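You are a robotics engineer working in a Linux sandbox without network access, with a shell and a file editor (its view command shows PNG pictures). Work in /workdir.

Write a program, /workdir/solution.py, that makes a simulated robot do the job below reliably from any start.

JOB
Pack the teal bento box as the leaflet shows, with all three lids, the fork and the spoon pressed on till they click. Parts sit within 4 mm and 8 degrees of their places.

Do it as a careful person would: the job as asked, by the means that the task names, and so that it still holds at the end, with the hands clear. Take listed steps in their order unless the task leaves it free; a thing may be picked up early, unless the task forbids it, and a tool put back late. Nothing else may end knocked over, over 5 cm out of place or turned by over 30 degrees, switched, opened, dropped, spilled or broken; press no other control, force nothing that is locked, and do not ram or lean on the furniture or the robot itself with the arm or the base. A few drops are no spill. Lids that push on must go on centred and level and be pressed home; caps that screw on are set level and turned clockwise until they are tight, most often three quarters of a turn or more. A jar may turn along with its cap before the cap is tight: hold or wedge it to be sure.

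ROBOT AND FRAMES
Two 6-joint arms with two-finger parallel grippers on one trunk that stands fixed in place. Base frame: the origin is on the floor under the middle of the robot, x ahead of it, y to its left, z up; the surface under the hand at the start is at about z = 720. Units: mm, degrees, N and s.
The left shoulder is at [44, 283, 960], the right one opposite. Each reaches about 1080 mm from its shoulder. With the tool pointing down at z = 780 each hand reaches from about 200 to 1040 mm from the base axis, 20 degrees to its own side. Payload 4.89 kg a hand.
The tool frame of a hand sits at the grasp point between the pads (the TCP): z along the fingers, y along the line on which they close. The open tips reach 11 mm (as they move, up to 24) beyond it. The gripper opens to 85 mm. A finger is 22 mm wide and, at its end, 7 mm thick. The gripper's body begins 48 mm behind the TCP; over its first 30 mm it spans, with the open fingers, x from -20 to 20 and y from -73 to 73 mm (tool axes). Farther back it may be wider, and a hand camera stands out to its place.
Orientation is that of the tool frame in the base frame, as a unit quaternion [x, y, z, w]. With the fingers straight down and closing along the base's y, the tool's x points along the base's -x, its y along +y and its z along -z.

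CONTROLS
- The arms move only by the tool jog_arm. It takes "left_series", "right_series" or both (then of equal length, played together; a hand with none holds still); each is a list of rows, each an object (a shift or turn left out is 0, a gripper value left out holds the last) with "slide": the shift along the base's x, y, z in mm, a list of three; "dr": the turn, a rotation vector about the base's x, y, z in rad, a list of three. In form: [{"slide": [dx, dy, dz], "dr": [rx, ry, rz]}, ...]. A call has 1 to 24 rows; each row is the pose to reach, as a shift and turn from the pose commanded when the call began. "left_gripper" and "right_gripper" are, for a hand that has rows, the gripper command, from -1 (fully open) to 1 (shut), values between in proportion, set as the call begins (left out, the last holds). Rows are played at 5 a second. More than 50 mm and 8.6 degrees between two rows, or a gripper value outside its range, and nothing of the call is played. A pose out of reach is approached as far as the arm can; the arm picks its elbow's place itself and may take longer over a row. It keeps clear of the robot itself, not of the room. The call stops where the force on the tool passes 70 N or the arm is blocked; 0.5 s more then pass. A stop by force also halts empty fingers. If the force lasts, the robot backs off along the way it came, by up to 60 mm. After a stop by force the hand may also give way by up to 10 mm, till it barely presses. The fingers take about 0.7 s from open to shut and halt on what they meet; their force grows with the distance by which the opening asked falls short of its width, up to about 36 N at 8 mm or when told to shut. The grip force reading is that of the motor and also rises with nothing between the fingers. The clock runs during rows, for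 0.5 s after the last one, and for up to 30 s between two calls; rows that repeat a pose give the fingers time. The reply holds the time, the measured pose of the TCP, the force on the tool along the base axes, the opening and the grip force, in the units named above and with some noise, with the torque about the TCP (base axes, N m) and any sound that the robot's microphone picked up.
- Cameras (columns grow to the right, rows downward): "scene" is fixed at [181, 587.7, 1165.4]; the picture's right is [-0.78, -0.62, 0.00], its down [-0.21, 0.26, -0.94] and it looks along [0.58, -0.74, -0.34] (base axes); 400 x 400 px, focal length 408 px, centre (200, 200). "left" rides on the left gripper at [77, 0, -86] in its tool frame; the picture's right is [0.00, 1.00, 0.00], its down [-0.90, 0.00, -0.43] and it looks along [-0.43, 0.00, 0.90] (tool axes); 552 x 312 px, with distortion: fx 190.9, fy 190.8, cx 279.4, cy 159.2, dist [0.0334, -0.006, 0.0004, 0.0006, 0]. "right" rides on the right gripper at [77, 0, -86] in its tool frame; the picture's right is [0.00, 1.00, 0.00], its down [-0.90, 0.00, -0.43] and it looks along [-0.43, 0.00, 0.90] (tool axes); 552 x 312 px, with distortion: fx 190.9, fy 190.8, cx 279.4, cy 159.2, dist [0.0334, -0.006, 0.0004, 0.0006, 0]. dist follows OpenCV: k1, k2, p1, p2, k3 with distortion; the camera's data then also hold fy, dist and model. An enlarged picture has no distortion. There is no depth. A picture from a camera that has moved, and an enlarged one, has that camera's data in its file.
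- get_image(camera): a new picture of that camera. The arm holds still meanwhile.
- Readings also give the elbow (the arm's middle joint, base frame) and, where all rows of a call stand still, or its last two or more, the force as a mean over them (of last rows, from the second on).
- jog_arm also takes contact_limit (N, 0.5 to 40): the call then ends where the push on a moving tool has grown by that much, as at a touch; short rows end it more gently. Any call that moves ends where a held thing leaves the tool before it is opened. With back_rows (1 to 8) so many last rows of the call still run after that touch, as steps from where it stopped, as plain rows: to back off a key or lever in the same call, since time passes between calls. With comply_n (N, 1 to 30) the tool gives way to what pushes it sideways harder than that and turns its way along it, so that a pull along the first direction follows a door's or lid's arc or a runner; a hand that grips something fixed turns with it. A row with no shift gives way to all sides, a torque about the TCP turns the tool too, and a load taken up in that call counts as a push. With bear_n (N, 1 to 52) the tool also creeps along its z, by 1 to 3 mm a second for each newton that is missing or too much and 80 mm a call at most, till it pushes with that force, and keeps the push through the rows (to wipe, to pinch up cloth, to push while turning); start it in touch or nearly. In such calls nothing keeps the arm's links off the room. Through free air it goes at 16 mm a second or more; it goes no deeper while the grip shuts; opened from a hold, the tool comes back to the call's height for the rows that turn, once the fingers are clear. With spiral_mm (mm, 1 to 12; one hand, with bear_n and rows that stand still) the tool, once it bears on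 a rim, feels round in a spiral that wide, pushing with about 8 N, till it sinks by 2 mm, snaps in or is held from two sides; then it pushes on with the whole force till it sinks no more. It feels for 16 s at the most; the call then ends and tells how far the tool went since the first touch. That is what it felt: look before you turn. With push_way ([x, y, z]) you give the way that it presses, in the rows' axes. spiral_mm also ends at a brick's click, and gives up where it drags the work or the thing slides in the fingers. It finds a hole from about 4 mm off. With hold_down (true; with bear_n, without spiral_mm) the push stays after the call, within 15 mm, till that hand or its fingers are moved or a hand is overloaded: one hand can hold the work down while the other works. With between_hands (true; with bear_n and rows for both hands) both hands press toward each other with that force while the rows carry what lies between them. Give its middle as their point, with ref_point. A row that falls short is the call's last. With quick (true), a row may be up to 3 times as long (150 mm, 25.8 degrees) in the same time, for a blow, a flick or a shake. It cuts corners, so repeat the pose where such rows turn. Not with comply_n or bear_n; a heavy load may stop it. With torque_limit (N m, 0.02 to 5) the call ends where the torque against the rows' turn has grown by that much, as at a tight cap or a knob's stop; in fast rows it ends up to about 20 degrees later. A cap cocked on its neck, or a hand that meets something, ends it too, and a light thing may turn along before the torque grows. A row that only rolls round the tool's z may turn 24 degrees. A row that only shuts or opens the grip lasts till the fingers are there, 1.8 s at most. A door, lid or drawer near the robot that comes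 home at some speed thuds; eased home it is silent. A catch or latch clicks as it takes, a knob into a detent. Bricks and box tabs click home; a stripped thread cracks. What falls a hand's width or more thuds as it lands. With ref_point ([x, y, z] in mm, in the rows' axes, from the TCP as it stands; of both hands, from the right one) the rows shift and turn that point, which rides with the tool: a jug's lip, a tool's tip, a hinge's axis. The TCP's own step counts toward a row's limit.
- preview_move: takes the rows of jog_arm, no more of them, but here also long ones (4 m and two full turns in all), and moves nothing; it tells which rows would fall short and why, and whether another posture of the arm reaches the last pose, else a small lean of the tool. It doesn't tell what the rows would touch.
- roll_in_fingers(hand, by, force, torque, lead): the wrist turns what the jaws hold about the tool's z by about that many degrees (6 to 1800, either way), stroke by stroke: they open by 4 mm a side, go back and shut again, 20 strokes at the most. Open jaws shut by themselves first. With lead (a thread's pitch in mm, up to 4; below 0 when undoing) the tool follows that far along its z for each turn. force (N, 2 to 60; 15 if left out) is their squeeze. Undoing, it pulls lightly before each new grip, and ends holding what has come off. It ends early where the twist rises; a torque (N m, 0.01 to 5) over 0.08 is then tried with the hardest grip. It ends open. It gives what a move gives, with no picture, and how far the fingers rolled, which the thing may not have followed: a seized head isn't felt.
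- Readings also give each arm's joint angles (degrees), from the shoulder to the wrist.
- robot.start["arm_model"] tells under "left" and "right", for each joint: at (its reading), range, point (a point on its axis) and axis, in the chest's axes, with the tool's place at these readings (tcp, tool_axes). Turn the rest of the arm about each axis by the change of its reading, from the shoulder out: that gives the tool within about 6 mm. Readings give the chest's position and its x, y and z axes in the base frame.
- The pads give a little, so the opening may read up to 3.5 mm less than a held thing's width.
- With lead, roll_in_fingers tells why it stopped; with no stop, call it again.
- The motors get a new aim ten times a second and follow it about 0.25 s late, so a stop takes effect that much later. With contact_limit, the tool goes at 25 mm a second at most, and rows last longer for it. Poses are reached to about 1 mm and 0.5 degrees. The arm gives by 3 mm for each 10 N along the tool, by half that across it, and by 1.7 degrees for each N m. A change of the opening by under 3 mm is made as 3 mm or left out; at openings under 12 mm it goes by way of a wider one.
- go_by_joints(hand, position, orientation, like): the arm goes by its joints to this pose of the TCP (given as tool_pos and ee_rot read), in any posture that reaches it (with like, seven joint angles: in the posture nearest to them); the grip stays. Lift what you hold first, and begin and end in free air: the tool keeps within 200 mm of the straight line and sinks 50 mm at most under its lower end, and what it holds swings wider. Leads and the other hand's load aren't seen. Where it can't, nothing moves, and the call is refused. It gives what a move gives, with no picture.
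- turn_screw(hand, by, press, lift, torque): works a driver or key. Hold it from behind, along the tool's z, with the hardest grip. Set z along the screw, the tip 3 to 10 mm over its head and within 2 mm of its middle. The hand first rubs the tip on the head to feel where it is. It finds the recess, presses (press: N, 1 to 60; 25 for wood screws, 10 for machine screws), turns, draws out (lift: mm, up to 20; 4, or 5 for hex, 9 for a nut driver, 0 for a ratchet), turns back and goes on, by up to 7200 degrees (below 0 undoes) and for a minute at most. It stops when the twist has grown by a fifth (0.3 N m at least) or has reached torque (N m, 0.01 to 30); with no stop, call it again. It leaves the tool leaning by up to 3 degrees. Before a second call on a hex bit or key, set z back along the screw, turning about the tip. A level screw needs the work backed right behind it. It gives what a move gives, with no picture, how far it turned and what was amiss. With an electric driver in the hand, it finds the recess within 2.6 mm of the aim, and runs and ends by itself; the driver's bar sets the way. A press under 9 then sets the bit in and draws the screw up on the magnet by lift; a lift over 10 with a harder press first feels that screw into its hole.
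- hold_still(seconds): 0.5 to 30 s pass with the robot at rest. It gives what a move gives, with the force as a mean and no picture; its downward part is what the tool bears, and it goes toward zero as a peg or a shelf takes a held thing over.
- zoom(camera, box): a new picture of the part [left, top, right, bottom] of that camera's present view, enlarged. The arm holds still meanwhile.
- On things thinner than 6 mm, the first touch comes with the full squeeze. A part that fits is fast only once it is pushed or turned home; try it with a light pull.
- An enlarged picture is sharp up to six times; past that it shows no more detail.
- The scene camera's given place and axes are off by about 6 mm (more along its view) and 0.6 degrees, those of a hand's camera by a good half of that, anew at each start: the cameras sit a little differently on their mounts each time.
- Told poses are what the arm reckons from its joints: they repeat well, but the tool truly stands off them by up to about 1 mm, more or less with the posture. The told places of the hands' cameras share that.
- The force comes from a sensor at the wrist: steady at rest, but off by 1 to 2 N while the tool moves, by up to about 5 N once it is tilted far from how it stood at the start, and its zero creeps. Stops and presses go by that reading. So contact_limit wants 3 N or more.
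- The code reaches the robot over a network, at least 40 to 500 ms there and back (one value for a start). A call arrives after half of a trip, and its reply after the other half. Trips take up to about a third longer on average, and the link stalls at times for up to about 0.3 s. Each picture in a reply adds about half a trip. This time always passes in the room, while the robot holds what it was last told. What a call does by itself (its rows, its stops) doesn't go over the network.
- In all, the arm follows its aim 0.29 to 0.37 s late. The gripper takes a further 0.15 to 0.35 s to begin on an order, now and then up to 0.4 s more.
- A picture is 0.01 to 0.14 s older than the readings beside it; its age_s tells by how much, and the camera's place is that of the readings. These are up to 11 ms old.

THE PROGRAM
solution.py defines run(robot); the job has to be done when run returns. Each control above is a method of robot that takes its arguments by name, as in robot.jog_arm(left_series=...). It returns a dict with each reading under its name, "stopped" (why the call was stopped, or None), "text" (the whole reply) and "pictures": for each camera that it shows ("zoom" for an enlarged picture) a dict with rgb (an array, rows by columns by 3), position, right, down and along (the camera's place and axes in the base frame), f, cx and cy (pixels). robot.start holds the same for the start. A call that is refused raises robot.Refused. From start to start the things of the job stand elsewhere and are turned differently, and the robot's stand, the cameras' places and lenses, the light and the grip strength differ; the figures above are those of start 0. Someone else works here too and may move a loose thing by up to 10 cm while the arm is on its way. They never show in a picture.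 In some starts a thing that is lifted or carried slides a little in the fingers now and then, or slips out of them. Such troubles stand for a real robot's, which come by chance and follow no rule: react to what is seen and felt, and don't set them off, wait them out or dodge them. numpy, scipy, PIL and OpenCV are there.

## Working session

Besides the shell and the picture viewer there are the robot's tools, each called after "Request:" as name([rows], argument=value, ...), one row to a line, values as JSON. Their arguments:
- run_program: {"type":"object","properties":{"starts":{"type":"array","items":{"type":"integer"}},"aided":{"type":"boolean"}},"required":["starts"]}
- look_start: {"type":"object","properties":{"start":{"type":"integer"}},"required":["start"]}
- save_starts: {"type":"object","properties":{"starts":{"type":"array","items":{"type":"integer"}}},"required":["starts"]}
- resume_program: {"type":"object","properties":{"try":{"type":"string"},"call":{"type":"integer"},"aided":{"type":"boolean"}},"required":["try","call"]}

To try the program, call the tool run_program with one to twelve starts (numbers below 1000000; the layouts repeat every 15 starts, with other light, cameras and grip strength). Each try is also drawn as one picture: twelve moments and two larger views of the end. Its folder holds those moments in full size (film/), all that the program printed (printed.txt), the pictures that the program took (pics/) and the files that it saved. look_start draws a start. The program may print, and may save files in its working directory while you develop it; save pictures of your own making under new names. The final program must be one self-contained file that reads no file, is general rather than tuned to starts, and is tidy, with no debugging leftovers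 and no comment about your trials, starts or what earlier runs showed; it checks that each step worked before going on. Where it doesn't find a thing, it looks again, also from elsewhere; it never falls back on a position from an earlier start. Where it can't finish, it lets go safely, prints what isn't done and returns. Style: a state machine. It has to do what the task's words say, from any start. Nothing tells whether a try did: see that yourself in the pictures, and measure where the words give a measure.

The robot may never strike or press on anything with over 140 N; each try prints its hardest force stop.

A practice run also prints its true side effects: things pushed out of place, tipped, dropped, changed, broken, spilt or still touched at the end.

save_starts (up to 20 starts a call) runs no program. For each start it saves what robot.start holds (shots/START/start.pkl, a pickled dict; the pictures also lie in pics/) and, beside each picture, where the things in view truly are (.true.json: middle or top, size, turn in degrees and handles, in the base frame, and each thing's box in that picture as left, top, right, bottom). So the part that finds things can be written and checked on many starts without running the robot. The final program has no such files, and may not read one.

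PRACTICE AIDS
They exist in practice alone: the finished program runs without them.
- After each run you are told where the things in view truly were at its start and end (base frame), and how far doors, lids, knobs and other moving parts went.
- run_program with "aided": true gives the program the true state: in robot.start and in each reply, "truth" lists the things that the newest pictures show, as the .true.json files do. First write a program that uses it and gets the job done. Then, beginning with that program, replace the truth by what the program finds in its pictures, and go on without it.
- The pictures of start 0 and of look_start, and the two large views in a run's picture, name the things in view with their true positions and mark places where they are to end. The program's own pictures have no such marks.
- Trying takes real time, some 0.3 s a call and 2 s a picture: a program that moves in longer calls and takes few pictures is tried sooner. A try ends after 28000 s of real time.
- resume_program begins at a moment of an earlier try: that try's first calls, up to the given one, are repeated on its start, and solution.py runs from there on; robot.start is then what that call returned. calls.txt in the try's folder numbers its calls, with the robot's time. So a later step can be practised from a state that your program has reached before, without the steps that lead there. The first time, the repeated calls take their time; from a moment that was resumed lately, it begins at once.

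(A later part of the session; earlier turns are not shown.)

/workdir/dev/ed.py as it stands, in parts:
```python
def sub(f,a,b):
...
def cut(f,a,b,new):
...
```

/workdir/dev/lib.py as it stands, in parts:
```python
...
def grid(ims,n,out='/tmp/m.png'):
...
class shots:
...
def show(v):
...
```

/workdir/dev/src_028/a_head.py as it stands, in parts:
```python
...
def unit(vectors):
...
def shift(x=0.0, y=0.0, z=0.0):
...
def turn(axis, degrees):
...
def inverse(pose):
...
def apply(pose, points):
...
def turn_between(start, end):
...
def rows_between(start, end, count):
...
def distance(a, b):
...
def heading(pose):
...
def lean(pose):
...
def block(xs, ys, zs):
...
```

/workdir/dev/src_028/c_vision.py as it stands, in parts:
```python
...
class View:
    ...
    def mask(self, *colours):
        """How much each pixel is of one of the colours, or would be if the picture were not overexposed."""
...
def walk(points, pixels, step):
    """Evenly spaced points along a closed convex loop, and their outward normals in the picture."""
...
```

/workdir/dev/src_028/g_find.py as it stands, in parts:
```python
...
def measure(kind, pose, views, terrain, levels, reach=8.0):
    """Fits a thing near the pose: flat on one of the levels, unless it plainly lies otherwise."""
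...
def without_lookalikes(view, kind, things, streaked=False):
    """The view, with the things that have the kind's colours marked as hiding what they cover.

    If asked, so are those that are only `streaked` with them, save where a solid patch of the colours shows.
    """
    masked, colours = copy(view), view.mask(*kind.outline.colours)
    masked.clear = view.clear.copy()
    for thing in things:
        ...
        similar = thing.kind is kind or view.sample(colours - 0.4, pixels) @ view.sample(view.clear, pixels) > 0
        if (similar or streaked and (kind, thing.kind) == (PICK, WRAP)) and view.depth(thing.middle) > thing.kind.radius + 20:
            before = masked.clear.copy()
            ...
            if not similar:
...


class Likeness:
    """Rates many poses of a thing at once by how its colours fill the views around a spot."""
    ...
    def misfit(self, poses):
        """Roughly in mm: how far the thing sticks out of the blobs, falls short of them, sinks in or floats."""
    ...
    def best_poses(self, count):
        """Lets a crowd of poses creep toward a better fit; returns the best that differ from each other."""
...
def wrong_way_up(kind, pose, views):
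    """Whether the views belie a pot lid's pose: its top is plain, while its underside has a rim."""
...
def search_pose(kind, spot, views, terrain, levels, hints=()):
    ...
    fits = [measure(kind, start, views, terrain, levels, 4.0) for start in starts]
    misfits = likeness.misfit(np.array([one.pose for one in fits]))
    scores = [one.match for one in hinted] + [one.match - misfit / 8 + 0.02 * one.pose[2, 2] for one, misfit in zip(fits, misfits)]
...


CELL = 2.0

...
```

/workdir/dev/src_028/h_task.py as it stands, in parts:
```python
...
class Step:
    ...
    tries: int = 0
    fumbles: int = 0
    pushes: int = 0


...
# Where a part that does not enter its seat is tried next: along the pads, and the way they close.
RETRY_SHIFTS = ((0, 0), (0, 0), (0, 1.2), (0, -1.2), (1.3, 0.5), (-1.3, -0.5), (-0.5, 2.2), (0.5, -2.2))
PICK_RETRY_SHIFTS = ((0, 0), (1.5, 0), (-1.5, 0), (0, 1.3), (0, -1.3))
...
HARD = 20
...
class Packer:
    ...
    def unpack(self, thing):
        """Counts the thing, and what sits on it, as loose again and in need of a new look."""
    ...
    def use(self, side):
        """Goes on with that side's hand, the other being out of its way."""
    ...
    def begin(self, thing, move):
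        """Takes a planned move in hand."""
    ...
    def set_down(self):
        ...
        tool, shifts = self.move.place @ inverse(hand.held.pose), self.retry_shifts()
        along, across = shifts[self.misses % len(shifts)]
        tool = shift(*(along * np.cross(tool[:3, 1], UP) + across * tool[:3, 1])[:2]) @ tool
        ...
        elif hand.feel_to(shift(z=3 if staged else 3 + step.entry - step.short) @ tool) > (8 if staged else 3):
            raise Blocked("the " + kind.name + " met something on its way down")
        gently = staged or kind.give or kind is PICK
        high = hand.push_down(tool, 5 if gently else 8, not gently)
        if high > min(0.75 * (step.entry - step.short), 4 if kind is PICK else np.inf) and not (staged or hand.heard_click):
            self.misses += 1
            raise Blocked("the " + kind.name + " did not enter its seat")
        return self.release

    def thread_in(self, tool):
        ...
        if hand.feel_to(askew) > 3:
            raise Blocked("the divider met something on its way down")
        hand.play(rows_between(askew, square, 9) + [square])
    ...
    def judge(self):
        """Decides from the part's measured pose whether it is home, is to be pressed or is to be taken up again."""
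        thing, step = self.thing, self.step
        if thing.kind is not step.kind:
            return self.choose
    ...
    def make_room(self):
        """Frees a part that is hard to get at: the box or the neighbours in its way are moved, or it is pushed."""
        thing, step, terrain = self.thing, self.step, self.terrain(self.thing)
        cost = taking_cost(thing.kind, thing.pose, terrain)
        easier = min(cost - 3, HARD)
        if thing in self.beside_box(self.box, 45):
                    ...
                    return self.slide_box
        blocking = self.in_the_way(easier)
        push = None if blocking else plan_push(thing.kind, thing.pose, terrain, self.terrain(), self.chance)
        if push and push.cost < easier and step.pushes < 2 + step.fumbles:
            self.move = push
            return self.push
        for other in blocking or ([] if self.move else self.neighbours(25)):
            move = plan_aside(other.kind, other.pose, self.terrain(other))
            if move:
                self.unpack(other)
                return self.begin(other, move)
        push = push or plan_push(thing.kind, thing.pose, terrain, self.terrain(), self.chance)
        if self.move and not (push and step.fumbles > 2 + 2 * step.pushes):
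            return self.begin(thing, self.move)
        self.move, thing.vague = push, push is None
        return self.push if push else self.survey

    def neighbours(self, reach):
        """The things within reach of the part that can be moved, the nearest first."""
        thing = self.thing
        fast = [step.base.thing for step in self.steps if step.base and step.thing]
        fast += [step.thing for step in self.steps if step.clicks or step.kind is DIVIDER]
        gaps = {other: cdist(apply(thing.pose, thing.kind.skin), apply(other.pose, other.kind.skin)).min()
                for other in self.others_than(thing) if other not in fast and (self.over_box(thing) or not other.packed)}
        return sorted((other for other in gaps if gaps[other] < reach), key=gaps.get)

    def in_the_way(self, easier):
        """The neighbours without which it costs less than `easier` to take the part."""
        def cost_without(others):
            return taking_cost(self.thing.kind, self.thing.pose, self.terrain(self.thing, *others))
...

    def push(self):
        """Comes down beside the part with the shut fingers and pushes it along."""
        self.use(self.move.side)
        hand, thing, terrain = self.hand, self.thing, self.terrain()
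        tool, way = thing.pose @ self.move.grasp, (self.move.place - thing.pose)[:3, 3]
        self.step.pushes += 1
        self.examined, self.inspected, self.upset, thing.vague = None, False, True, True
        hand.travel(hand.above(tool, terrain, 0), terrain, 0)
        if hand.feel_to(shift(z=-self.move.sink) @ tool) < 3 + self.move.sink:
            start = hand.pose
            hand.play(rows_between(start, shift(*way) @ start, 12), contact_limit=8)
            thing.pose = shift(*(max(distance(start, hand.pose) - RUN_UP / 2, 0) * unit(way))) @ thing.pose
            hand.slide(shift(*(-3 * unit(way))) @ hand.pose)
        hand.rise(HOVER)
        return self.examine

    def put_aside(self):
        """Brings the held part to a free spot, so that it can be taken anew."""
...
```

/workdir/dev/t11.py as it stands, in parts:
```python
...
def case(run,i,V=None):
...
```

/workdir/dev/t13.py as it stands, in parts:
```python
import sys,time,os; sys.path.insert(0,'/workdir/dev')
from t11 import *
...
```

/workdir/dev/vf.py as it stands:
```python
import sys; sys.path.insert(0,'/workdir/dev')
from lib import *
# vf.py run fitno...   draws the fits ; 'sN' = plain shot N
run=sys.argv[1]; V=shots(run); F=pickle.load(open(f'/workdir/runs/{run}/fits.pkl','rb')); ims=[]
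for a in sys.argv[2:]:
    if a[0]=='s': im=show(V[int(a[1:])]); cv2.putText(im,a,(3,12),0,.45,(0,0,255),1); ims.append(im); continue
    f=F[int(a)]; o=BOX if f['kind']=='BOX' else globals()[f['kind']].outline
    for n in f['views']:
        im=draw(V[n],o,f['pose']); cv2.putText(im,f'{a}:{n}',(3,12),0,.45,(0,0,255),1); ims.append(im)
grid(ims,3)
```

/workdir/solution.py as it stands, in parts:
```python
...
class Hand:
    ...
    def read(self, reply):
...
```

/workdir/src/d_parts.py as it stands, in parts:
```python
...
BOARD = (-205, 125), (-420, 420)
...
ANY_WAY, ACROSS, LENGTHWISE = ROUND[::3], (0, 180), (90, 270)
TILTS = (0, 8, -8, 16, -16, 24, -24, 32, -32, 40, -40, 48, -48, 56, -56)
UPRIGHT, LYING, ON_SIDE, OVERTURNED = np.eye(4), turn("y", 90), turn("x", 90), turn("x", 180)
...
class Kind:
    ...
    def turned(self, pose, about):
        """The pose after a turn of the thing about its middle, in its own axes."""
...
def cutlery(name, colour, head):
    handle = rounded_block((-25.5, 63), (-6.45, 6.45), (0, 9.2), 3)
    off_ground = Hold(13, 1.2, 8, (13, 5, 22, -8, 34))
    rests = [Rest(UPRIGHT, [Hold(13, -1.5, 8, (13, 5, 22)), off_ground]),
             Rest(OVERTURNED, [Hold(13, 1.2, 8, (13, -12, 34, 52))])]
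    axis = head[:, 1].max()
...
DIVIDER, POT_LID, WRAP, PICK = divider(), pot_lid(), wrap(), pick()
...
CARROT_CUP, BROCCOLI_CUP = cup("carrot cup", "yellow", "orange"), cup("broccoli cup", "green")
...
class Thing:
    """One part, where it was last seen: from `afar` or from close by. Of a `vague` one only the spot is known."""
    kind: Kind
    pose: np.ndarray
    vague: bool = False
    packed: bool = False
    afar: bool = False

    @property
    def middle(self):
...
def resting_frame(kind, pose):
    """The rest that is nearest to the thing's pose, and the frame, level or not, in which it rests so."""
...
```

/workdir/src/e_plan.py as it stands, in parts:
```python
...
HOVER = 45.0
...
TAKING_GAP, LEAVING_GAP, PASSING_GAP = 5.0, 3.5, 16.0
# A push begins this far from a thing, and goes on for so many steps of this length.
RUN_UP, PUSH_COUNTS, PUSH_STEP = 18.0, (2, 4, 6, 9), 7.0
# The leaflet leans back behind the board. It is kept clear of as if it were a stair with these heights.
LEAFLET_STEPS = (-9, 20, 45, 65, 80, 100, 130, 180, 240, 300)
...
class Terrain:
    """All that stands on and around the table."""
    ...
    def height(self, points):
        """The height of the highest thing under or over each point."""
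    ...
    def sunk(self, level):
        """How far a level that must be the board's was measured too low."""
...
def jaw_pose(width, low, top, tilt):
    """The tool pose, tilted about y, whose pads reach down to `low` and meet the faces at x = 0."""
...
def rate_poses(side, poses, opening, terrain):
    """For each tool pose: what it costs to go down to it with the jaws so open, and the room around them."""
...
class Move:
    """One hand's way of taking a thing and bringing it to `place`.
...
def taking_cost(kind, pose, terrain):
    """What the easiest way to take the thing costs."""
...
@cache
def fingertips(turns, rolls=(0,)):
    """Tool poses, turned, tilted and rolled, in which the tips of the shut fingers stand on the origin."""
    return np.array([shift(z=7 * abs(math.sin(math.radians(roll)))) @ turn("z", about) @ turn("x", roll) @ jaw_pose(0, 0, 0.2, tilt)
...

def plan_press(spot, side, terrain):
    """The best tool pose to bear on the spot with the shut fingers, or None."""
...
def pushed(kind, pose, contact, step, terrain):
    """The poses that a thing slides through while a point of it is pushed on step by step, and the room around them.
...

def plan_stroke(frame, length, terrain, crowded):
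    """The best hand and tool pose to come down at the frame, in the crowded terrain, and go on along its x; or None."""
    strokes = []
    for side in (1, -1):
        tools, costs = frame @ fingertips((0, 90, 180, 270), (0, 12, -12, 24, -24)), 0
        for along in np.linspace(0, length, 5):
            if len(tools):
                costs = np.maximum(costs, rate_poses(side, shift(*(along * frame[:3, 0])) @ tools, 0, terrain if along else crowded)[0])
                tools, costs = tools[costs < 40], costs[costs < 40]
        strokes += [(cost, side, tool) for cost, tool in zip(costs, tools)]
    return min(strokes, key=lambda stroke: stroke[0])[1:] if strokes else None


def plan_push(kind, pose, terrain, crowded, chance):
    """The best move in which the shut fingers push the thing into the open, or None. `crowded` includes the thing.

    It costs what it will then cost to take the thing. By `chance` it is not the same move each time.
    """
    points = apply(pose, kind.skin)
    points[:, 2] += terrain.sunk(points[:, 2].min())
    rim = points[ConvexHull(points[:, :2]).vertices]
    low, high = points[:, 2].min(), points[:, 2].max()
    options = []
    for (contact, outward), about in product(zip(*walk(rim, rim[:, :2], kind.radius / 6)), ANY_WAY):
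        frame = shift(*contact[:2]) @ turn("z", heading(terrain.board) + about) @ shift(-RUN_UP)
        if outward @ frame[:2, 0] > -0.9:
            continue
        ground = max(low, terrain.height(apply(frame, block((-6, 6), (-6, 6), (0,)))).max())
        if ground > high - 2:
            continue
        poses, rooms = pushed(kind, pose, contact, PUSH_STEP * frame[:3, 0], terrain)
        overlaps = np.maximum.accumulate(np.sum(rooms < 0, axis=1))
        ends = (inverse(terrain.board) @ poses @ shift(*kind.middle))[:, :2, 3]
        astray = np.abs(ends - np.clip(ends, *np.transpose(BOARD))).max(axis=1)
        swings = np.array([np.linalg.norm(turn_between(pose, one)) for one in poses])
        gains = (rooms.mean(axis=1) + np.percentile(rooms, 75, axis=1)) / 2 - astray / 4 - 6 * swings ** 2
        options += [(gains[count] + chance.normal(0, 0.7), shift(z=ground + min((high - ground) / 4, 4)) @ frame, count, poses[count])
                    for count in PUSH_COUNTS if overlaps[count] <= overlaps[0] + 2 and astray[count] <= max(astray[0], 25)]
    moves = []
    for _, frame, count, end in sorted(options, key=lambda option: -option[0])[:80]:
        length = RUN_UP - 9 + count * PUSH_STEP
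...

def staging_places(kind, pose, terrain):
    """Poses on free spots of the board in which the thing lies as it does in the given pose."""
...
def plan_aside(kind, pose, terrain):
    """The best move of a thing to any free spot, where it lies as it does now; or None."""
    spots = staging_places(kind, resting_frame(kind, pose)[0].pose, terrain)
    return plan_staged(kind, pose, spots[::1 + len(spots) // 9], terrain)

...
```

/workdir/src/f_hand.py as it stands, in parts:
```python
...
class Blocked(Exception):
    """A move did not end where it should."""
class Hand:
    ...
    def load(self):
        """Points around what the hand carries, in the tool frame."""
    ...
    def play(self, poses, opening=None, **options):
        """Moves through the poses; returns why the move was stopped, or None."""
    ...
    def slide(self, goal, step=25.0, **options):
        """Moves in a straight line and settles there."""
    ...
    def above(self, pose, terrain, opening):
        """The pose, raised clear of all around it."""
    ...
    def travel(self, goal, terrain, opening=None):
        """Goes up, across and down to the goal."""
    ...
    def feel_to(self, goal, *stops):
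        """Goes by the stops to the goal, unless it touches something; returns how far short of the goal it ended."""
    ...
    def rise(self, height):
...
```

```bash
cd /workdir; cat > /tmp/e2.py <<'E'
import sys; sys.path.insert(0,'/workdir/dev')
from ed import *
P='src/e_plan.py'; T='src/h_task.py'
sub(P,'''# A push begins this far from a thing, and goes on for so many steps of this length.
RUN_UP, PUSH_COUNTS, PUSH_STEP = 18.0, (2, 4, 6, 9), 7.0
''','''# A push begins this far from a thing, at need over its edge, and goes on for so many steps of this length.
RUN_UPS, PUSH_COUNTS, PUSH_STEP = (18, 11, 6, 1, -6), (2, 4, 6, 9), 7.0
# It is made with the shut fingers, or with one of the open ones.
PUSH_OPENINGS = (0, 44)
''')
cut(P,'@cache\ndef fingertips','def plan_press','''@cache
def fingertips(turns, rolls=(0,), opening=0):
    """Tool poses, turned, tilted and rolled, in which the tips of the shut fingers, or of one finger, stand on the origin."""
    half, middle = (3.5, opening / 2 + 3.5) if opening else (7, 0)
    return np.array([shift(z=half * abs(math.sin(math.radians(roll)))) @ turn("z", about) @ turn("x", roll)
                     @ jaw_pose(opening, 0, 0.2, tilt) @ shift(y=middle) for about, tilt, roll in product(turns, TILTS[:9], rolls)])


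''')
cut(P,'def plan_stroke','def staging_places','''def plan_stroke(frame, length, terrain, crowded):
    """The best hand, opening and tool pose to come down at the frame, in the crowded terrain, and go on along its x."""
    strokes = []
    for side, opening in product((1, -1), PUSH_OPENINGS):
        tools, costs = frame @ fingertips((0, 90, 180, 270), (0, 12, -12, 24, -24), opening), 0
        for along in np.linspace(0, length, 5):
            if len(tools):
                moved = shift(*(along * frame[:3, 0])) @ tools
                costs = np.maximum(costs, rate_poses(side, moved, opening, terrain if along else crowded)[0])
                tools, costs = tools[costs < 40], costs[costs < 40]
        strokes += [(cost + opening / 8, side, opening, tool) for cost, tool in zip(costs, tools)]
    return min(strokes, key=lambda stroke: stroke[0])[1:] if strokes else None


def plan_push(kind, pose, run_up, terrain, crowded, chance):
    """The best move in which the fingers push the thing into the open, or None. They begin clear of all that is `crowded`.

    It costs what it will then cost to take the thing. By `chance` it is not the same move each time.
    """
    points = apply(pose, kind.skin)
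    points[:, 2] += terrain.sunk(points[:, 2].min())
    rim = points[ConvexHull(points[:, :2]).vertices]
    low, high = points[:, 2].min(), points[:, 2].max()
    options = []
    for (contact, outward), about in product(zip(*walk(rim, rim[:, :2], kind.radius / 6)), ANY_WAY):
        frame = shift(*contact[:2]) @ turn("z", heading(terrain.board) + about) @ shift(-run_up)
        if outward @ frame[:2, 0] > -0.9:
            continue
        ground = max(low, terrain.height(apply(frame, block((-3, 3), (-6, 6), (0,)))).max())
        if ground > high - max(2, (high - low) / 6):
            continue
        poses, rooms = pushed(kind, pose, contact, PUSH_STEP * frame[:3, 0], terrain)
        overlaps = np.maximum.accumulate(np.sum(rooms < 0, axis=1))
        ends = (inverse(terrain.board) @ poses @ shift(*kind.middle))[:, :2, 3]
        astray = np.abs(ends - np.clip(ends, *np.transpose(BOARD))).max(axis=1)
        swings = np.array([np.linalg.norm(turn_between(pose, one)) for one in poses])
        gains = (rooms.mean(axis=1) + np.percentile(rooms, 75, axis=1)) / 2 - astray / 4 - 6 * swings ** 2
        level = ground + min((high - ground) / 4, 4) if run_up > 9 else max(ground + 0.7, (low + high) / 2)
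        options += [(gains[count] + chance.normal(0, 0.7), shift(z=level) @ frame, count, poses[count])
                    for count in PUSH_COUNTS if overlaps[count] <= overlaps[0] + 2 and astray[count] <= max(astray[0], 25)]
    moves = []
    for _, frame, count, end in sorted(options, key=lambda option: -option[0])[:60]:
        length = max(run_up - 7, 0) + count * PUSH_STEP
        stroke = len(moves) < 12 and plan_stroke(frame, length, terrain, crowded)
        if stroke:
            side, opening, tool = stroke
            moves.append(Move(taking_cost(kind, end, terrain), side, inverse(pose) @ tool, opening, high - frame[2, 3],
                              shift(*(length * frame[:3, 0])) @ pose, 5 * (high - frame[2, 3] < 6)))
    return min(moves, key=lambda move: round(min(move.cost, 60) / 3), default=None)


''')
sub(P,'''    spots = staging_places(kind, resting_frame(kind, pose)[0].pose, terrain)
    return''','''    spots = [spot for spot in staging_places(kind, resting_frame(kind, pose)[0].pose, terrain) if distance(spot, pose) > 60]
    return''')
cut(T,'        blocking = self.in_the_way(easier)','    def neighbours','''        blocking = self.in_the_way(easier)
        push = None if blocking else self.next_push()
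        if push and push.cost < easier and step.pushes < 2 + step.fumbles:
            self.move = push
            return self.push
        for other in blocking or ([] if self.move else self.neighbours(25)):
            move = other.shifts < 2 and plan_aside(other.kind, other.pose, self.terrain(other))
            if move:
                self.unpack(other)
                other.shifts += 1
                return self.begin(other, move)
        push = self.next_push() if blocking else push
        if self.move and not (push and step.fumbles > 2 + 2 * step.pushes):
            return self.begin(thing, self.move)
        self.move, thing.vague = push, push is None
        return self.push if push else self.survey

    def next_push(self):
        """A push for the part, or None. If pushes fail, they begin ever nearer to it, and last on it unless it would dent."""
        thing, terrain = self.thing, self.terrain(self.thing)
        for run_up in np.roll(RUN_UPS, -max(self.step.pushes - 1, 0)):
            crowded = self.terrain() if run_up > 5 or thing.kind is WRAP else terrain
            push = plan_push(thing.kind, thing.pose, run_up, terrain, crowded, self.chance)
            if push:
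                return push
        return None

''')
sub(T,'''        thing, step, terrain = self.thing, self.step, self.terrain(self.thing)
        cost = taking_cost(thing.kind, thing.pose, terrain)
        easier = min(cost - 3, HARD)''','''        thing, step = self.thing, self.step
        easier = min(taking_cost(thing.kind, thing.pose, self.terrain(thing)) - 3, HARD)''')
cut(T,'    def push(self):','    def put_aside','''    def push(self):
        """Comes down beside the part, or as far down its edge as the fingers get, and pushes it along."""
        self.use(self.move.side)
        hand, thing, move, terrain = self.hand, self.thing, self.move, self.terrain()
        tool, way = thing.pose @ move.grasp, (move.place - thing.pose)[:3, 3]
        self.step.pushes += 1
        self.examined, self.inspected, self.upset, thing.vague = None, False, True, True
        hand.travel(hand.above(tool, terrain, move.width), terrain, move.width)
        if hand.feel_to(shift(z=-move.sink) @ tool) < 2 + move.sink + move.room:
            start = hand.pose
            hand.play(rows_between(start, shift(*way) @ start, 12), contact_limit=8)
            thing.pose = shift(*(0.6 * distance(start, hand.pose) * unit(way))) @ thing.pose
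            hand.slide(shift(*(-3 * unit(way))) @ hand.pose)
        hand.rise(HOVER)
        return self.examine

''')
sub('src/d_parts.py','''    afar: bool = False
''','''    afar: bool = False
    shifts: int = 0
''')
sub('src/d_parts.py','''Of a `vague` one only the spot is known."""''','''Of a `vague` one only the spot is known.

    `shifts` counts how often it was moved out of another's way.
    """''')
# divider retries
sub(T,'''    fumbles: int = 0
''','''    fumbles: int = 0
    misses: int = 0
''')
sub(T,'shifts[self.misses % len(shifts)]','shifts[0 if staged else step.misses % len(shifts)]')
sub(T,'''            raise Blocked("the " + kind.name + " met something on its way down")
        gently''','''            raise self.miss("met something on its way down")
        gently''')
sub(T,'''            self.misses += 1
            raise Blocked("the " + kind.name + " did not enter its seat")
        return self.release
''','''            raise self.miss("did not enter its seat")
        return self.release

    def miss(self, how):
        """Counts a miss. A divider may have swung in the fingers then, which the camera, seeing it edge on, cannot tell."""
        self.step.misses += not self.move.staged
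        self.misses += len(RETRY_SHIFTS) if self.thing.kind is DIVIDER else 1
        return Blocked("the " + self.thing.kind.name + " " + how)
''')
sub(T,'''raise Blocked("the divider met something on its way down")''','''raise self.miss("met something on its way down")''')
sub(T,'''((0, 0), (0, 0), (0, 1.2), (0, -1.2), (1.3, 0.5)''','''((0, 0), (0, 0), (0, 1.2), (0, -1.2), (1.3, 0.5)''')
E
python /tmp/e2.py; grep -n "RUN_UP\b" src/*.py; for r in 202 217 222 223; do grep -c "search#" runs/028_start$r/log.txt; done; python dev/t13.py 028_start202:-1 028_start223:7 028_start217:1 2>&1 | cut -c1-420
```

```text
11
2
14
20
028_start202:-1 tofu pot e0.4 lean 0/2 m0.98 1s tofu p c47 w5 r14.0 t0/0 | OK
028_start223:7 broccoli cup e0.4 lean 82/82 m0.70 7s push [22. 13.] -> [12.  7.] 0deg c5 t29 | brocco staged(0) c18 w48 r3.8 t32/50 | brocco c5 w48 r14.0 t0/0 | OK
  follow broccoli cup [-0.    0.01  0.  ]
  follow tofu pot [-0. -0.  0.]
028_start217:1 divider e0.2 lean 52/56 m0.99 14s brocco staged(0) c3 w48 r14.0 t2/0 | tofu p staged(0) c5 w47 r14.0 t25/24 | brocco staged(0) c4 w48 r14.0 t16/16 | push [-10. -38.] -> [0. 0.] 0deg cinf t8 | push [ 64. -37.] -> [0. 0.] 0deg cinf t8 | push [ -8. -31.] -> [0. 0.] 0deg cinf t8 | push [  7. -27.] -> [0. 0.] 0deg cinf t8
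```

```bash
cd /workdir; grep -n "search#" runs/028_start222/log.txt | tail -5 | cut -c1-80; python dev/t13.py 028_start222:10 028_start222:11 028_start207:6 028_start207:7 028_start209:0 028_start209:3 028_start202:0 028_start223:6 2>&1 | cut -c1-420
```

```text
657:1084      search#9 [344, 345, 346, 347] m 0.82 fit#716
670:1120      search#10 [360, 361, 362, 363] m 0.86 fit#736
680:1133      search#11 [364, 365, 366, 367] m 0.88 fit#754
693:1170      search#12 [380, 381, 382, 383] m 0.87 fit#775
703:1185      search#13 [384, 385, 386, 387] m 0.87 fit#793
028_start222:10 fork e0.6 lean 111/109 m0.86 14s push [19. 34.] -> [10. 26.] 4deg c21 t8 | push [14. 51.] -> [11. 40.] -0deg c4 t25 | fork PASS c18 w9 r14.0 t21/45 | OK
028_start222:11 fork e0.3 lean 90/90 m0.88 26s push [-18.  18.] -> [0. 0.] 0deg cinf t8 | push [-18.  18.] -> [0. 0.] 0deg cinf t14 | push [-13.  13.] -> [0. 0.] 0deg cinf t8 | push [-31. -55.] -> [-16. -57.] 14deg c4 t14 | fork PASS c16 w9 r14.0 t3/45 | OK
028_start207:6 spoon e0.9 lean 180/180 m0.98 2s spoon PASS c23 w13 r14.0 t40/58 | OK
028_start207:7 spoon e0.5 lean 34/34 m0.95 38s push [ -0. -74.] -> [0. 0.] 0deg cinf t29 | push [ -0. -74.] -> [0. 0.] 0deg cinf t29 | push [ -0. -67.] -> [0. 0.] 0deg cinf t29 | push [ -0. -42.] -> [0. 0.] 0deg cinf t29 | push [ -0. -63.] -> [0. 0.] 0deg cinf t29 | push [ -0. -63.] -> [0. 0.] 0deg cinf t29 | push [ -0. -74.] -> [0. 0.] 0deg cinf t29
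  follow carrot cup [0.01 0.   0.  ]
  follow pepper pot [ 0.01 -0.01 -0.  ]
028_start209:0 divider e1.2 lean 4/7 m0.70 9s push [-0. 28.] -> [-0. 28.] 0deg c2 t8 | divide c3 w3 r14.0 t1/0 | OK
  follow carrot cup [ 0. -0. -0.]
  follow pepper pot [-0.01 -0.01 -0.  ]
028_start209:3 divider e1.4 lean 0/0 m0.61 6s push [-61.  16.] -> [-61.  16.] 0deg c6 t14 | divide c3 w3 r14.0 t1/0 | OK
  follow carrot cup [-0.02  0.    0.  ]
  follow pepper pot [ 0. -0.  0.]
028_start202:0 divider e1.5 lean 4/6 m0.76 6s push [ 7. 27.] -> [ 7. 23.] 11deg c6 t34 | divide c9 w3 r5.5 t24/24 | OK
028_start223:6 broccoli cup e7.0 lean 0/83 m0.42 20s push [-24.  -7.] -> [0. 0.] 0deg cinf t8 | push [-24.  -7.] -> [0. 0.] 0deg cinf t0 | push [18.  0.] -> [14.  0.] 0deg c6 t8 | brocco c10 w48 r2.9 t0/0 | OK
```

```bash
cd /workdir; sed -i 's/Hold(13, 1.2, 8, (13, 5, 22, -8, 34))/Hold(13, 1.2, 8, (13, 5, 22, -8, 34, -19, 46, 57))/; s/(13, -12, 34, 52)/(13, -7, 34, -19, 46, 57)/g' src/d_parts.py; cat dev/t11.py | cut -c1-260; python dev/t11.py '028_start223' 2>&1 | cut -c1-200
```

```text
import sys,time; sys.path.insert(0,'/workdir/dev')
from lib import *
NAMES=dict(DIVIDER='divider',PEPPER_POT='pepper',TOFU_POT='tofu',POT_LID='pot lid',CARROT_CUP='carrot',BROCCOLI_CUP='broccoli',WRAP='wrap',PICK='pick',BIG_LID='bento lid',ICE_PACK='ice',FORK='fork',SPOON='spoon')
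def case(run,i,V=None):
    s=pk(run,'searches')[i]; V=V or shots(run); kind=globals()[s['kind']]
    others=[Thing(globals()[k],p) for k,p in s['others']]; raw=[V[n] for n in s['views']]
    T=[t for v in raw for t in (v.truth or []) if NAMES[s['kind']] in t['name'] and 'centre' in t]
    T=min(T,key=lambda t:np.linalg.norm(np.array(t['centre'])-s['spot']),default=None)
    return s,kind,others,raw,T
def cases(pat):
    for d in sorted(glob.glob('/workdir/runs/'+pat)):
        run=d.split('/')[-1]; V=shots(run); seen=[]
        for i in range(len(pk(run,'searches'))):
            s,kind,others,raw,T=case(run,i,V)
            if T is None or any(k==s['kind'] and np.linalg.norm(np.array(T['centre'])-c)<3 for k,c in seen): continue
            seen.append((s['kind'],np.array(T['centre']))); yield run,i,s,kind,others,raw,T
if __name__=='__main__':
    n=0
    for pat in sys.argv[1:]:
      for run,i,s,kind,others,raw,T in cases(pat):
        views=[without_lookalikes(v,kind,others,True) for v in raw]; t=time.time(); n+=1
        r=search_pose(kind,s['spot'],views,Terrain(s['board'],s['box'],others),s['levels'],s['hints'])
        if r is None: print(run,i,s['kind'],'NONE',T['centre'],T['tilt']); continue
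        e=np.linalg.norm(apply(r.pose,kind.middle)-T['centre']); dl=abs(lean(r.pose)-T['tilt'])
        if kind.reversible: dl=min(dl,abs(180-lean(r.pose)-T['tilt']))
        if e>3.5 or dl>8 or r.match<0.45: print(run,i,s['kind'],'err %.1f lean %.0f true %.0f m %.2f'%(e,lean(r.pose),T['tilt'],r.match),T['centre'])
    print(n,'cases')
028_start223 6 BROCCOLI_CUP err 7.0 lean 0 true 83 m 0.42 [759.0, -125.0, 756.0]
028_start223 18 BROCCOLI_CUP NONE [769.0, -129.0, 756.0] 82
9 cases
```

```bash
cd /workdir; cat > /tmp/q.py <<'E'
import sys; sys.path.insert(0,'/workdir/dev')
from t11 import *
import lib
run='028_start223'; V=shots(run); ims=[]
for i in (6,8,18):
    s,kind,others,raw,T=case(run,i,V); views=[without_lookalikes(v,kind,others,True) for v in raw]; terr=Terrain(s['board'],s['box'],others)
    L=Likeness(kind,s['spot'],views,terr); print(i,T['centre'],T['tilt'],len(L.sights),L.middle(),len(s['hints']))
    for pose in L.best_poses(4):
        for flip in (UPRIGHT,OVERTURNED):
            f=measure(kind,kind.turned(pose,flip),views,terr,s['levels'],4.0)
            print('  ',apply(pose,kind.middle).round(),'%.0f'%lean(kind.turned(pose,flip)),'mis %.1f'%L.misfit(kind.turned(pose,flip)[None])[0],'->',apply(f.pose,kind.middle).round(),'%.0f m %.2f mis %.1f'%(lean(f.pose),f.match,L.misfit(f.pose[None])[0]))
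    if i!=8:
      for v in views: im=show(v); m=(v.mask('green')>0.5).astype('u1'); cv2.drawContours(im,cv2.findContours(m,cv2.RETR_LIST,cv2.CHAIN_APPROX_NONE)[0],-1,(0,0,255),1); ims.append(im[:,90:460])
grid(ims,4)
E
python /tmp/q.py
```

```text
6 [759.0, -125.0, 756.0] 83 4 [ 759.52 -127.24  758.84] 1
   [ 758. -123.  757.] 78 mis 4.0 -> [ 759. -124.  757.] 82 m 0.68 mis 4.1
   [ 758. -123.  757.] 102 mis 5.0 -> [ 759. -119.  753.] 90 m 0.34 mis 4.6
   [ 760. -120.  756.] 62 mis 4.0 -> [ 759. -120.  753.] 90 m 0.33 mis 4.5
   [ 760. -120.  756.] 118 mis 4.6 -> [ 759. -120.  753.] 90 m 0.41 mis 4.5
   [ 760. -121.  757.] 59 mis 4.0 -> [ 760. -125.  761.] 90 m 0.52 mis 4.8
   [ 760. -121.  757.] 121 mis 4.4 -> [ 759. -119.  753.] 90 m 0.39 mis 4.4
   [ 759. -122.  756.] 109 mis 4.0 -> [ 759. -124.  757.] 82 m 0.71 mis 4.2
   [ 759. -122.  756.] 71 mis 4.5 -> [ 759. -119.  753.] 90 m 0.39 mis 4.4
8 [754.0, -129.0, 756.0] 82 4 [ 756.5  -128.63  762.71] 1
   [ 754. -129.  760.] 91 mis 5.5 -> [ 753. -130.  761.] 90 m 0.49 mis 5.7
   [ 754. -129.  760.] 89 mis 6.1 -> [ 754. -124.  753.] 90 m 0.34 mis 6.5
   [ 753. -127.  759.] 74 mis 5.6 -> [ 754. -129.  753.] 90 m 0.38 mis 6.1
   [ 753. -127.  759.] 106 mis 6.1 -> [ 753. -124.  753.] 90 m 0.31 mis 6.4
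   [ 754. -127.  761.] 73 mis 5.7 -> [ 754. -125.  753.] 90 m 0.29 mis 6.3
   [ 754. -127.  761.] 107 mis 5.9 -> [ 753. -130.  761.] 90 m 0.48 mis 5.7
   [ 753. -126.  759.] 93 mis 5.8 -> [ 753. -125.  753.] 90 m 0.37 mis 6.3
   [ 753. -126.  759.] 87 mis 6.1 -> [ 753. -130.  761.] 90 m 0.49 mis 5.7
18 [769.0, -129.0, 756.0] 82 4 [ 770.54 -126.47  764.48] 1
   [ 769. -128.  760.] 78 mis 5.6 -> [ 769. -130.  756.] 83 m 0.63 mis 5.8
   [ 769. -128.  760.] 102 mis 6.4 -> [ 769. -124.  753.] 90 m 0.38 mis 6.7
   [ 768. -125.  760.] 106 mis 5.8 -> [ 769. -124.  753.] 90 m 0.35 mis 6.6
   [ 768. -125.  760.] 74 mis 6.2 -> [ 769. -129.  756.] 82 m 0.65 mis 5.8
   [ 768. -126.  757.] 95 mis 5.9 -> [ 768. -124.  753.] 90 m 0.36 mis 6.7
   [ 768. -126.  757.] 85 mis 6.3 -> [ 769. -129.  756.] 82 m 0.66 mis 5.9
   [ 770. -126.  761.] 47 mis 6.1 -> [ 768. -125.  753.] 90 m 0.34 mis 7.2
   [ 770. -126.  761.] 133 mis 7.0 -> [ 769. -124.  753.] 90 m 0.28 mis 7.7
```

View /tmp/m.png

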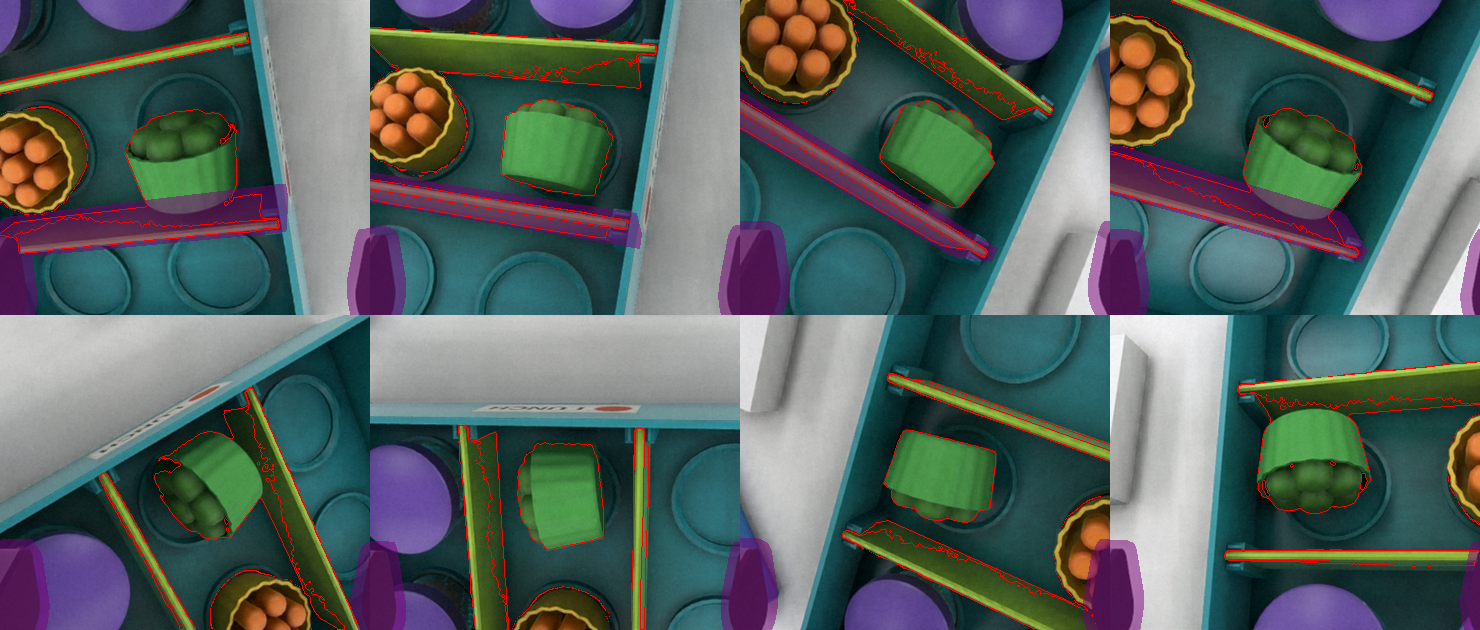

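```bash
cd /workdir; (time python dev/t11.py '027_start*' '028_start*') > /tmp/base.txt 2>&1 &
sleep 8; cd /workdir; cat > /tmp/e3.py <<'E'
import sys; sys.path.insert(0,'/workdir/dev')
from ed import *
G='src/g_find.py'
sub(G,'''        if (similar or streaked and (kind, thing.kind) == (PICK, WRAP)) and view''','''        similar |= streaked and (kind, thing.kind) == (BROCCOLI_CUP, DIVIDER)
        if (similar or streaked and (kind, thing.kind) == (PICK, WRAP)) and view''')
cut(G,'    misfits = likeness.misfit(np.array([one.pose for one in fits]))','CELL = 2.0','''    misfits = likeness.misfit(np.array([one.pose for one in hinted + fits]))
    scores = [one.match - misfit / 8 + 0.02 * one.pose[2, 2] - 0.6 * wrong_way_up(kind, one.pose, views) + 0.2 * (number < len(hinted))
              for number, (one, misfit) in enumerate(zip(hinted + fits, misfits))]
    best = int(np.argmax(scores))
    return (hinted + fits)[best] if scores[best] > 0.15 or best < len(hinted) else None


''')
E
python /tmp/e3.py; (time python dev/t11.py '027_start*' '028_start*') > /tmp/new.txt 2>&1 ; wait; cat /tmp/base.txt /tmp/new.txt | cut -c1-150
```

```text
027_start209 0 DIVIDER NONE [816.0, 69.0, 761.0] 88
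028_start209 4 DIVIDER NONE [796.0, 5.0, 730.0] 90
028_start218 9 SPOON err 5.0 lean 164 true 18 m 0.90 [710.0, -107.0, 735.0]
028_start223 6 BROCCOLI_CUP err 7.0 lean 0 true 83 m 0.42 [759.0, -125.0, 756.0]
028_start223 18 BROCCOLI_CUP NONE [769.0, -129.0, 756.0] 82
154 cases

real	8m35.531s
user	8m22.015s
sys	0m7.965s
027_start209 0 DIVIDER NONE [816.0, 69.0, 761.0] 88
028_start209 4 DIVIDER NONE [796.0, 5.0, 730.0] 90
028_start218 9 SPOON err 5.0 lean 164 true 18 m 0.90 [710.0, -107.0, 735.0]
154 cases

real	8m37.917s
user	8m24.290s
sys	0m8.054s
```

```bash
cd /workdir; grep -E "examined|=====|!!" runs/027_start209/log.txt | head -6 | cut -c1-170;  grep -E "examined|=====|!!|PUSH" runs/028_start218/log.txt | tail -14 | cut -c1-170; python dev/vf.py 028_start218 $(python - <<'E'
import pickle
s=pickle.load(open('/workdir/runs/028_start218/searches.pkl','rb'))[9]; print(*['s%d'%n for n in s['views'][:3]])
E
)
```

```text
  46 ===== right divider try 1 L cost 2.6   w 3 room 13.2 tilt 1 0 [813.3 382.9 746.7]
  55   !! Blocked('injected: the held thing left the tool')
  83   examined divider survey [ 746.9 -303.   747.7] lean 3 TRUE orange lunch fork [697.0, -256.0, 741.0] 0 -90.0
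 111   examined divider judge [815.3  70.4 760.9] lean 92 TRUE green box divider [816.0, 69.0, 761.0] 88 0.0
 121 ===== right divider try 4 R cost 11.7  PASS w3 w 36 room 14.0 tilt 2 44 [816.2  68.6 761.3]
 148 ===== left divider try 1 L cost 2.5   w 3 room 14.0 tilt 0 0 [812.6 417.7 745.3]
 785   examined ice pack judge [ 634.6 -109.5  738.1] lean 0 TRUE blue ice pack [634.0, -110.0, 738.0] 0 169.0
 797 ===== ice pack try 3 R cost 4.8   w 46 room 14.0 tilt 0 0 [ 634.6 -109.5  738.1]
 812 ===== fork try 1 R cost 6.1   w 13 room 9.5 tilt 6 0 [ 696.9 -307.2  741.2]
 838 ===== spoon try 1 R cost 5.9   w 13 room 14.0 tilt 7 8 [ 637.3 -306.7  741.7]
 847   !! Blocked('injected: the held thing left the tool')
 879   examined spoon judge [ 708.8 -106.9  739.9] lean 164 TRUE pink lunch spoon [710.0, -107.0, 735.0] 18 -91.0
 913   examined spoon judge [ 711.1 -106.9  733.8] lean 0 TRUE pink lunch spoon [711.0, -107.0, 733.0] 0 -92.0
 931 ===== spoon try 6 R cost 21.8 staged  w 13 room 4.0 tilt 32 32 [ 711.1 -106.9  733.8]
 939   !! Blocked('stopped in row 22 (right hand): the held thing left the tool; the commanded pose is now the measured one')
 967   examined spoon judge [623.6 115.2 733.8] lean 0 TRUE pink lunch spoon [624.0, 115.0, 733.0] 0 -128.0
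 995 ===== spoon try 8 R cost 9.5   w 13 room 14.0 tilt 0 0 [622.8 113.3 733.8]
1003   !! Blocked('stopped in row 4 (right hand): the held thing left the tool; the commanded pose is now the measured one')
1032   examined spoon judge [624.3 115.7 733.8] lean 0 TRUE pink lunch spoon [624.0, 116.0, 733.0] 0 -128.0
1042 ===== spoon try 10 R cost 9.5   w 13 room 14.0 tilt 0 0 [623.5 113.8 733.8]
```

View /tmp/m.png

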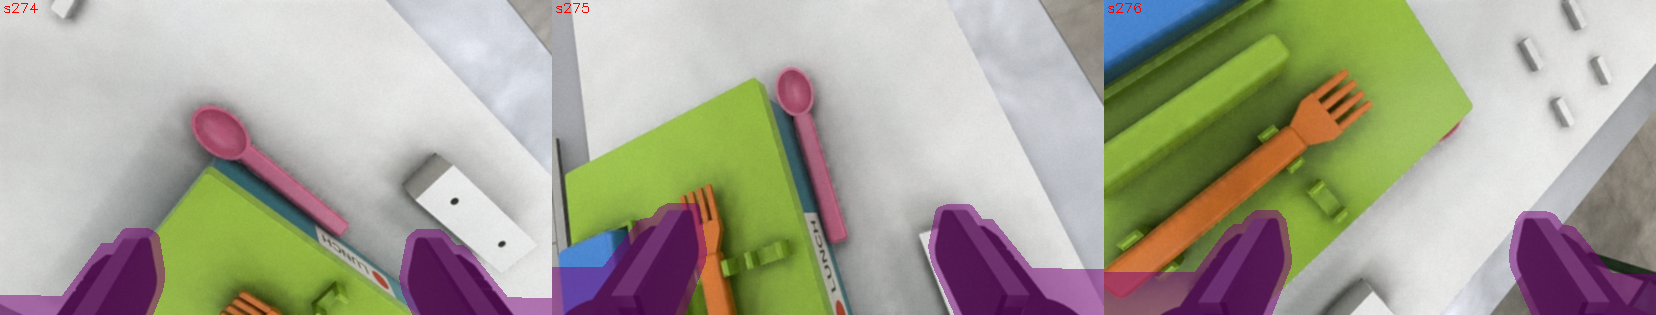

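```bash
cd /workdir; cat dev/build.sh; cat dev/x_stop.py; dev/build.sh dev/x_stop.py; python -c "import ast;ast.parse(open('solution.py').read())"; rm -rf dev/src_029; cp -r src dev/src_029; python dev/t1.py 0 7 2>&1 | cut -c1-300
```

```text
#!/bin/bash
cd /workdir; cat src/[a-y]_*.py > solution.py
[ "$1" = final ] || cat dev/dbg.py $1 >> solution.py
python -m py_compile solution.py && wc -l solution.py; rm -rf __pycache__
def _stop(self,name):
    return self.troubles>=12 or (self.step is not None and self.step.tries>=9) or self.robot.n>1100
_S['stop']=_stop
2503 solution.py
0 [ 797. -180.] 38s divid:R5/24/14.0 divid:L4/16/14.0 peppe:R7/16/4.2 tofu :L11/16/2.3 pot l:R9/0/2.3 pot l:R10/0/2.3 carro:R5/0/4.2 brocc:R6/0/4.2 wrap:R4/0/6.6 wrap:R4/0/6.6 pick:L20s/0/14.0 pick:R21s/0/14.0 big l:R3/0/14.0 ice p:R9/8/5.0 fork:R6/8/4.5 spoon:R6/8/4.1
7 [ 897. -130.] 25s divid:L10/32/14.0 divid:L6/24/14.0 peppe:R13/32/3.5 tofu :L10s/24/14.0 pot l:R9/8/2.1 pot l:R10/8/2.1 carro:R9/16/2.9 brocc:R12/24/2.8 wrap:R6/16/5.0 wrap:L6/8/4.8 pick:R16/34/13.7 pick:R20s/0/14.0 big l:R3/8/14.0 ice p:R10/24/5.0 fork:R6/8/4.5 spoon:R6/8/4.1
```

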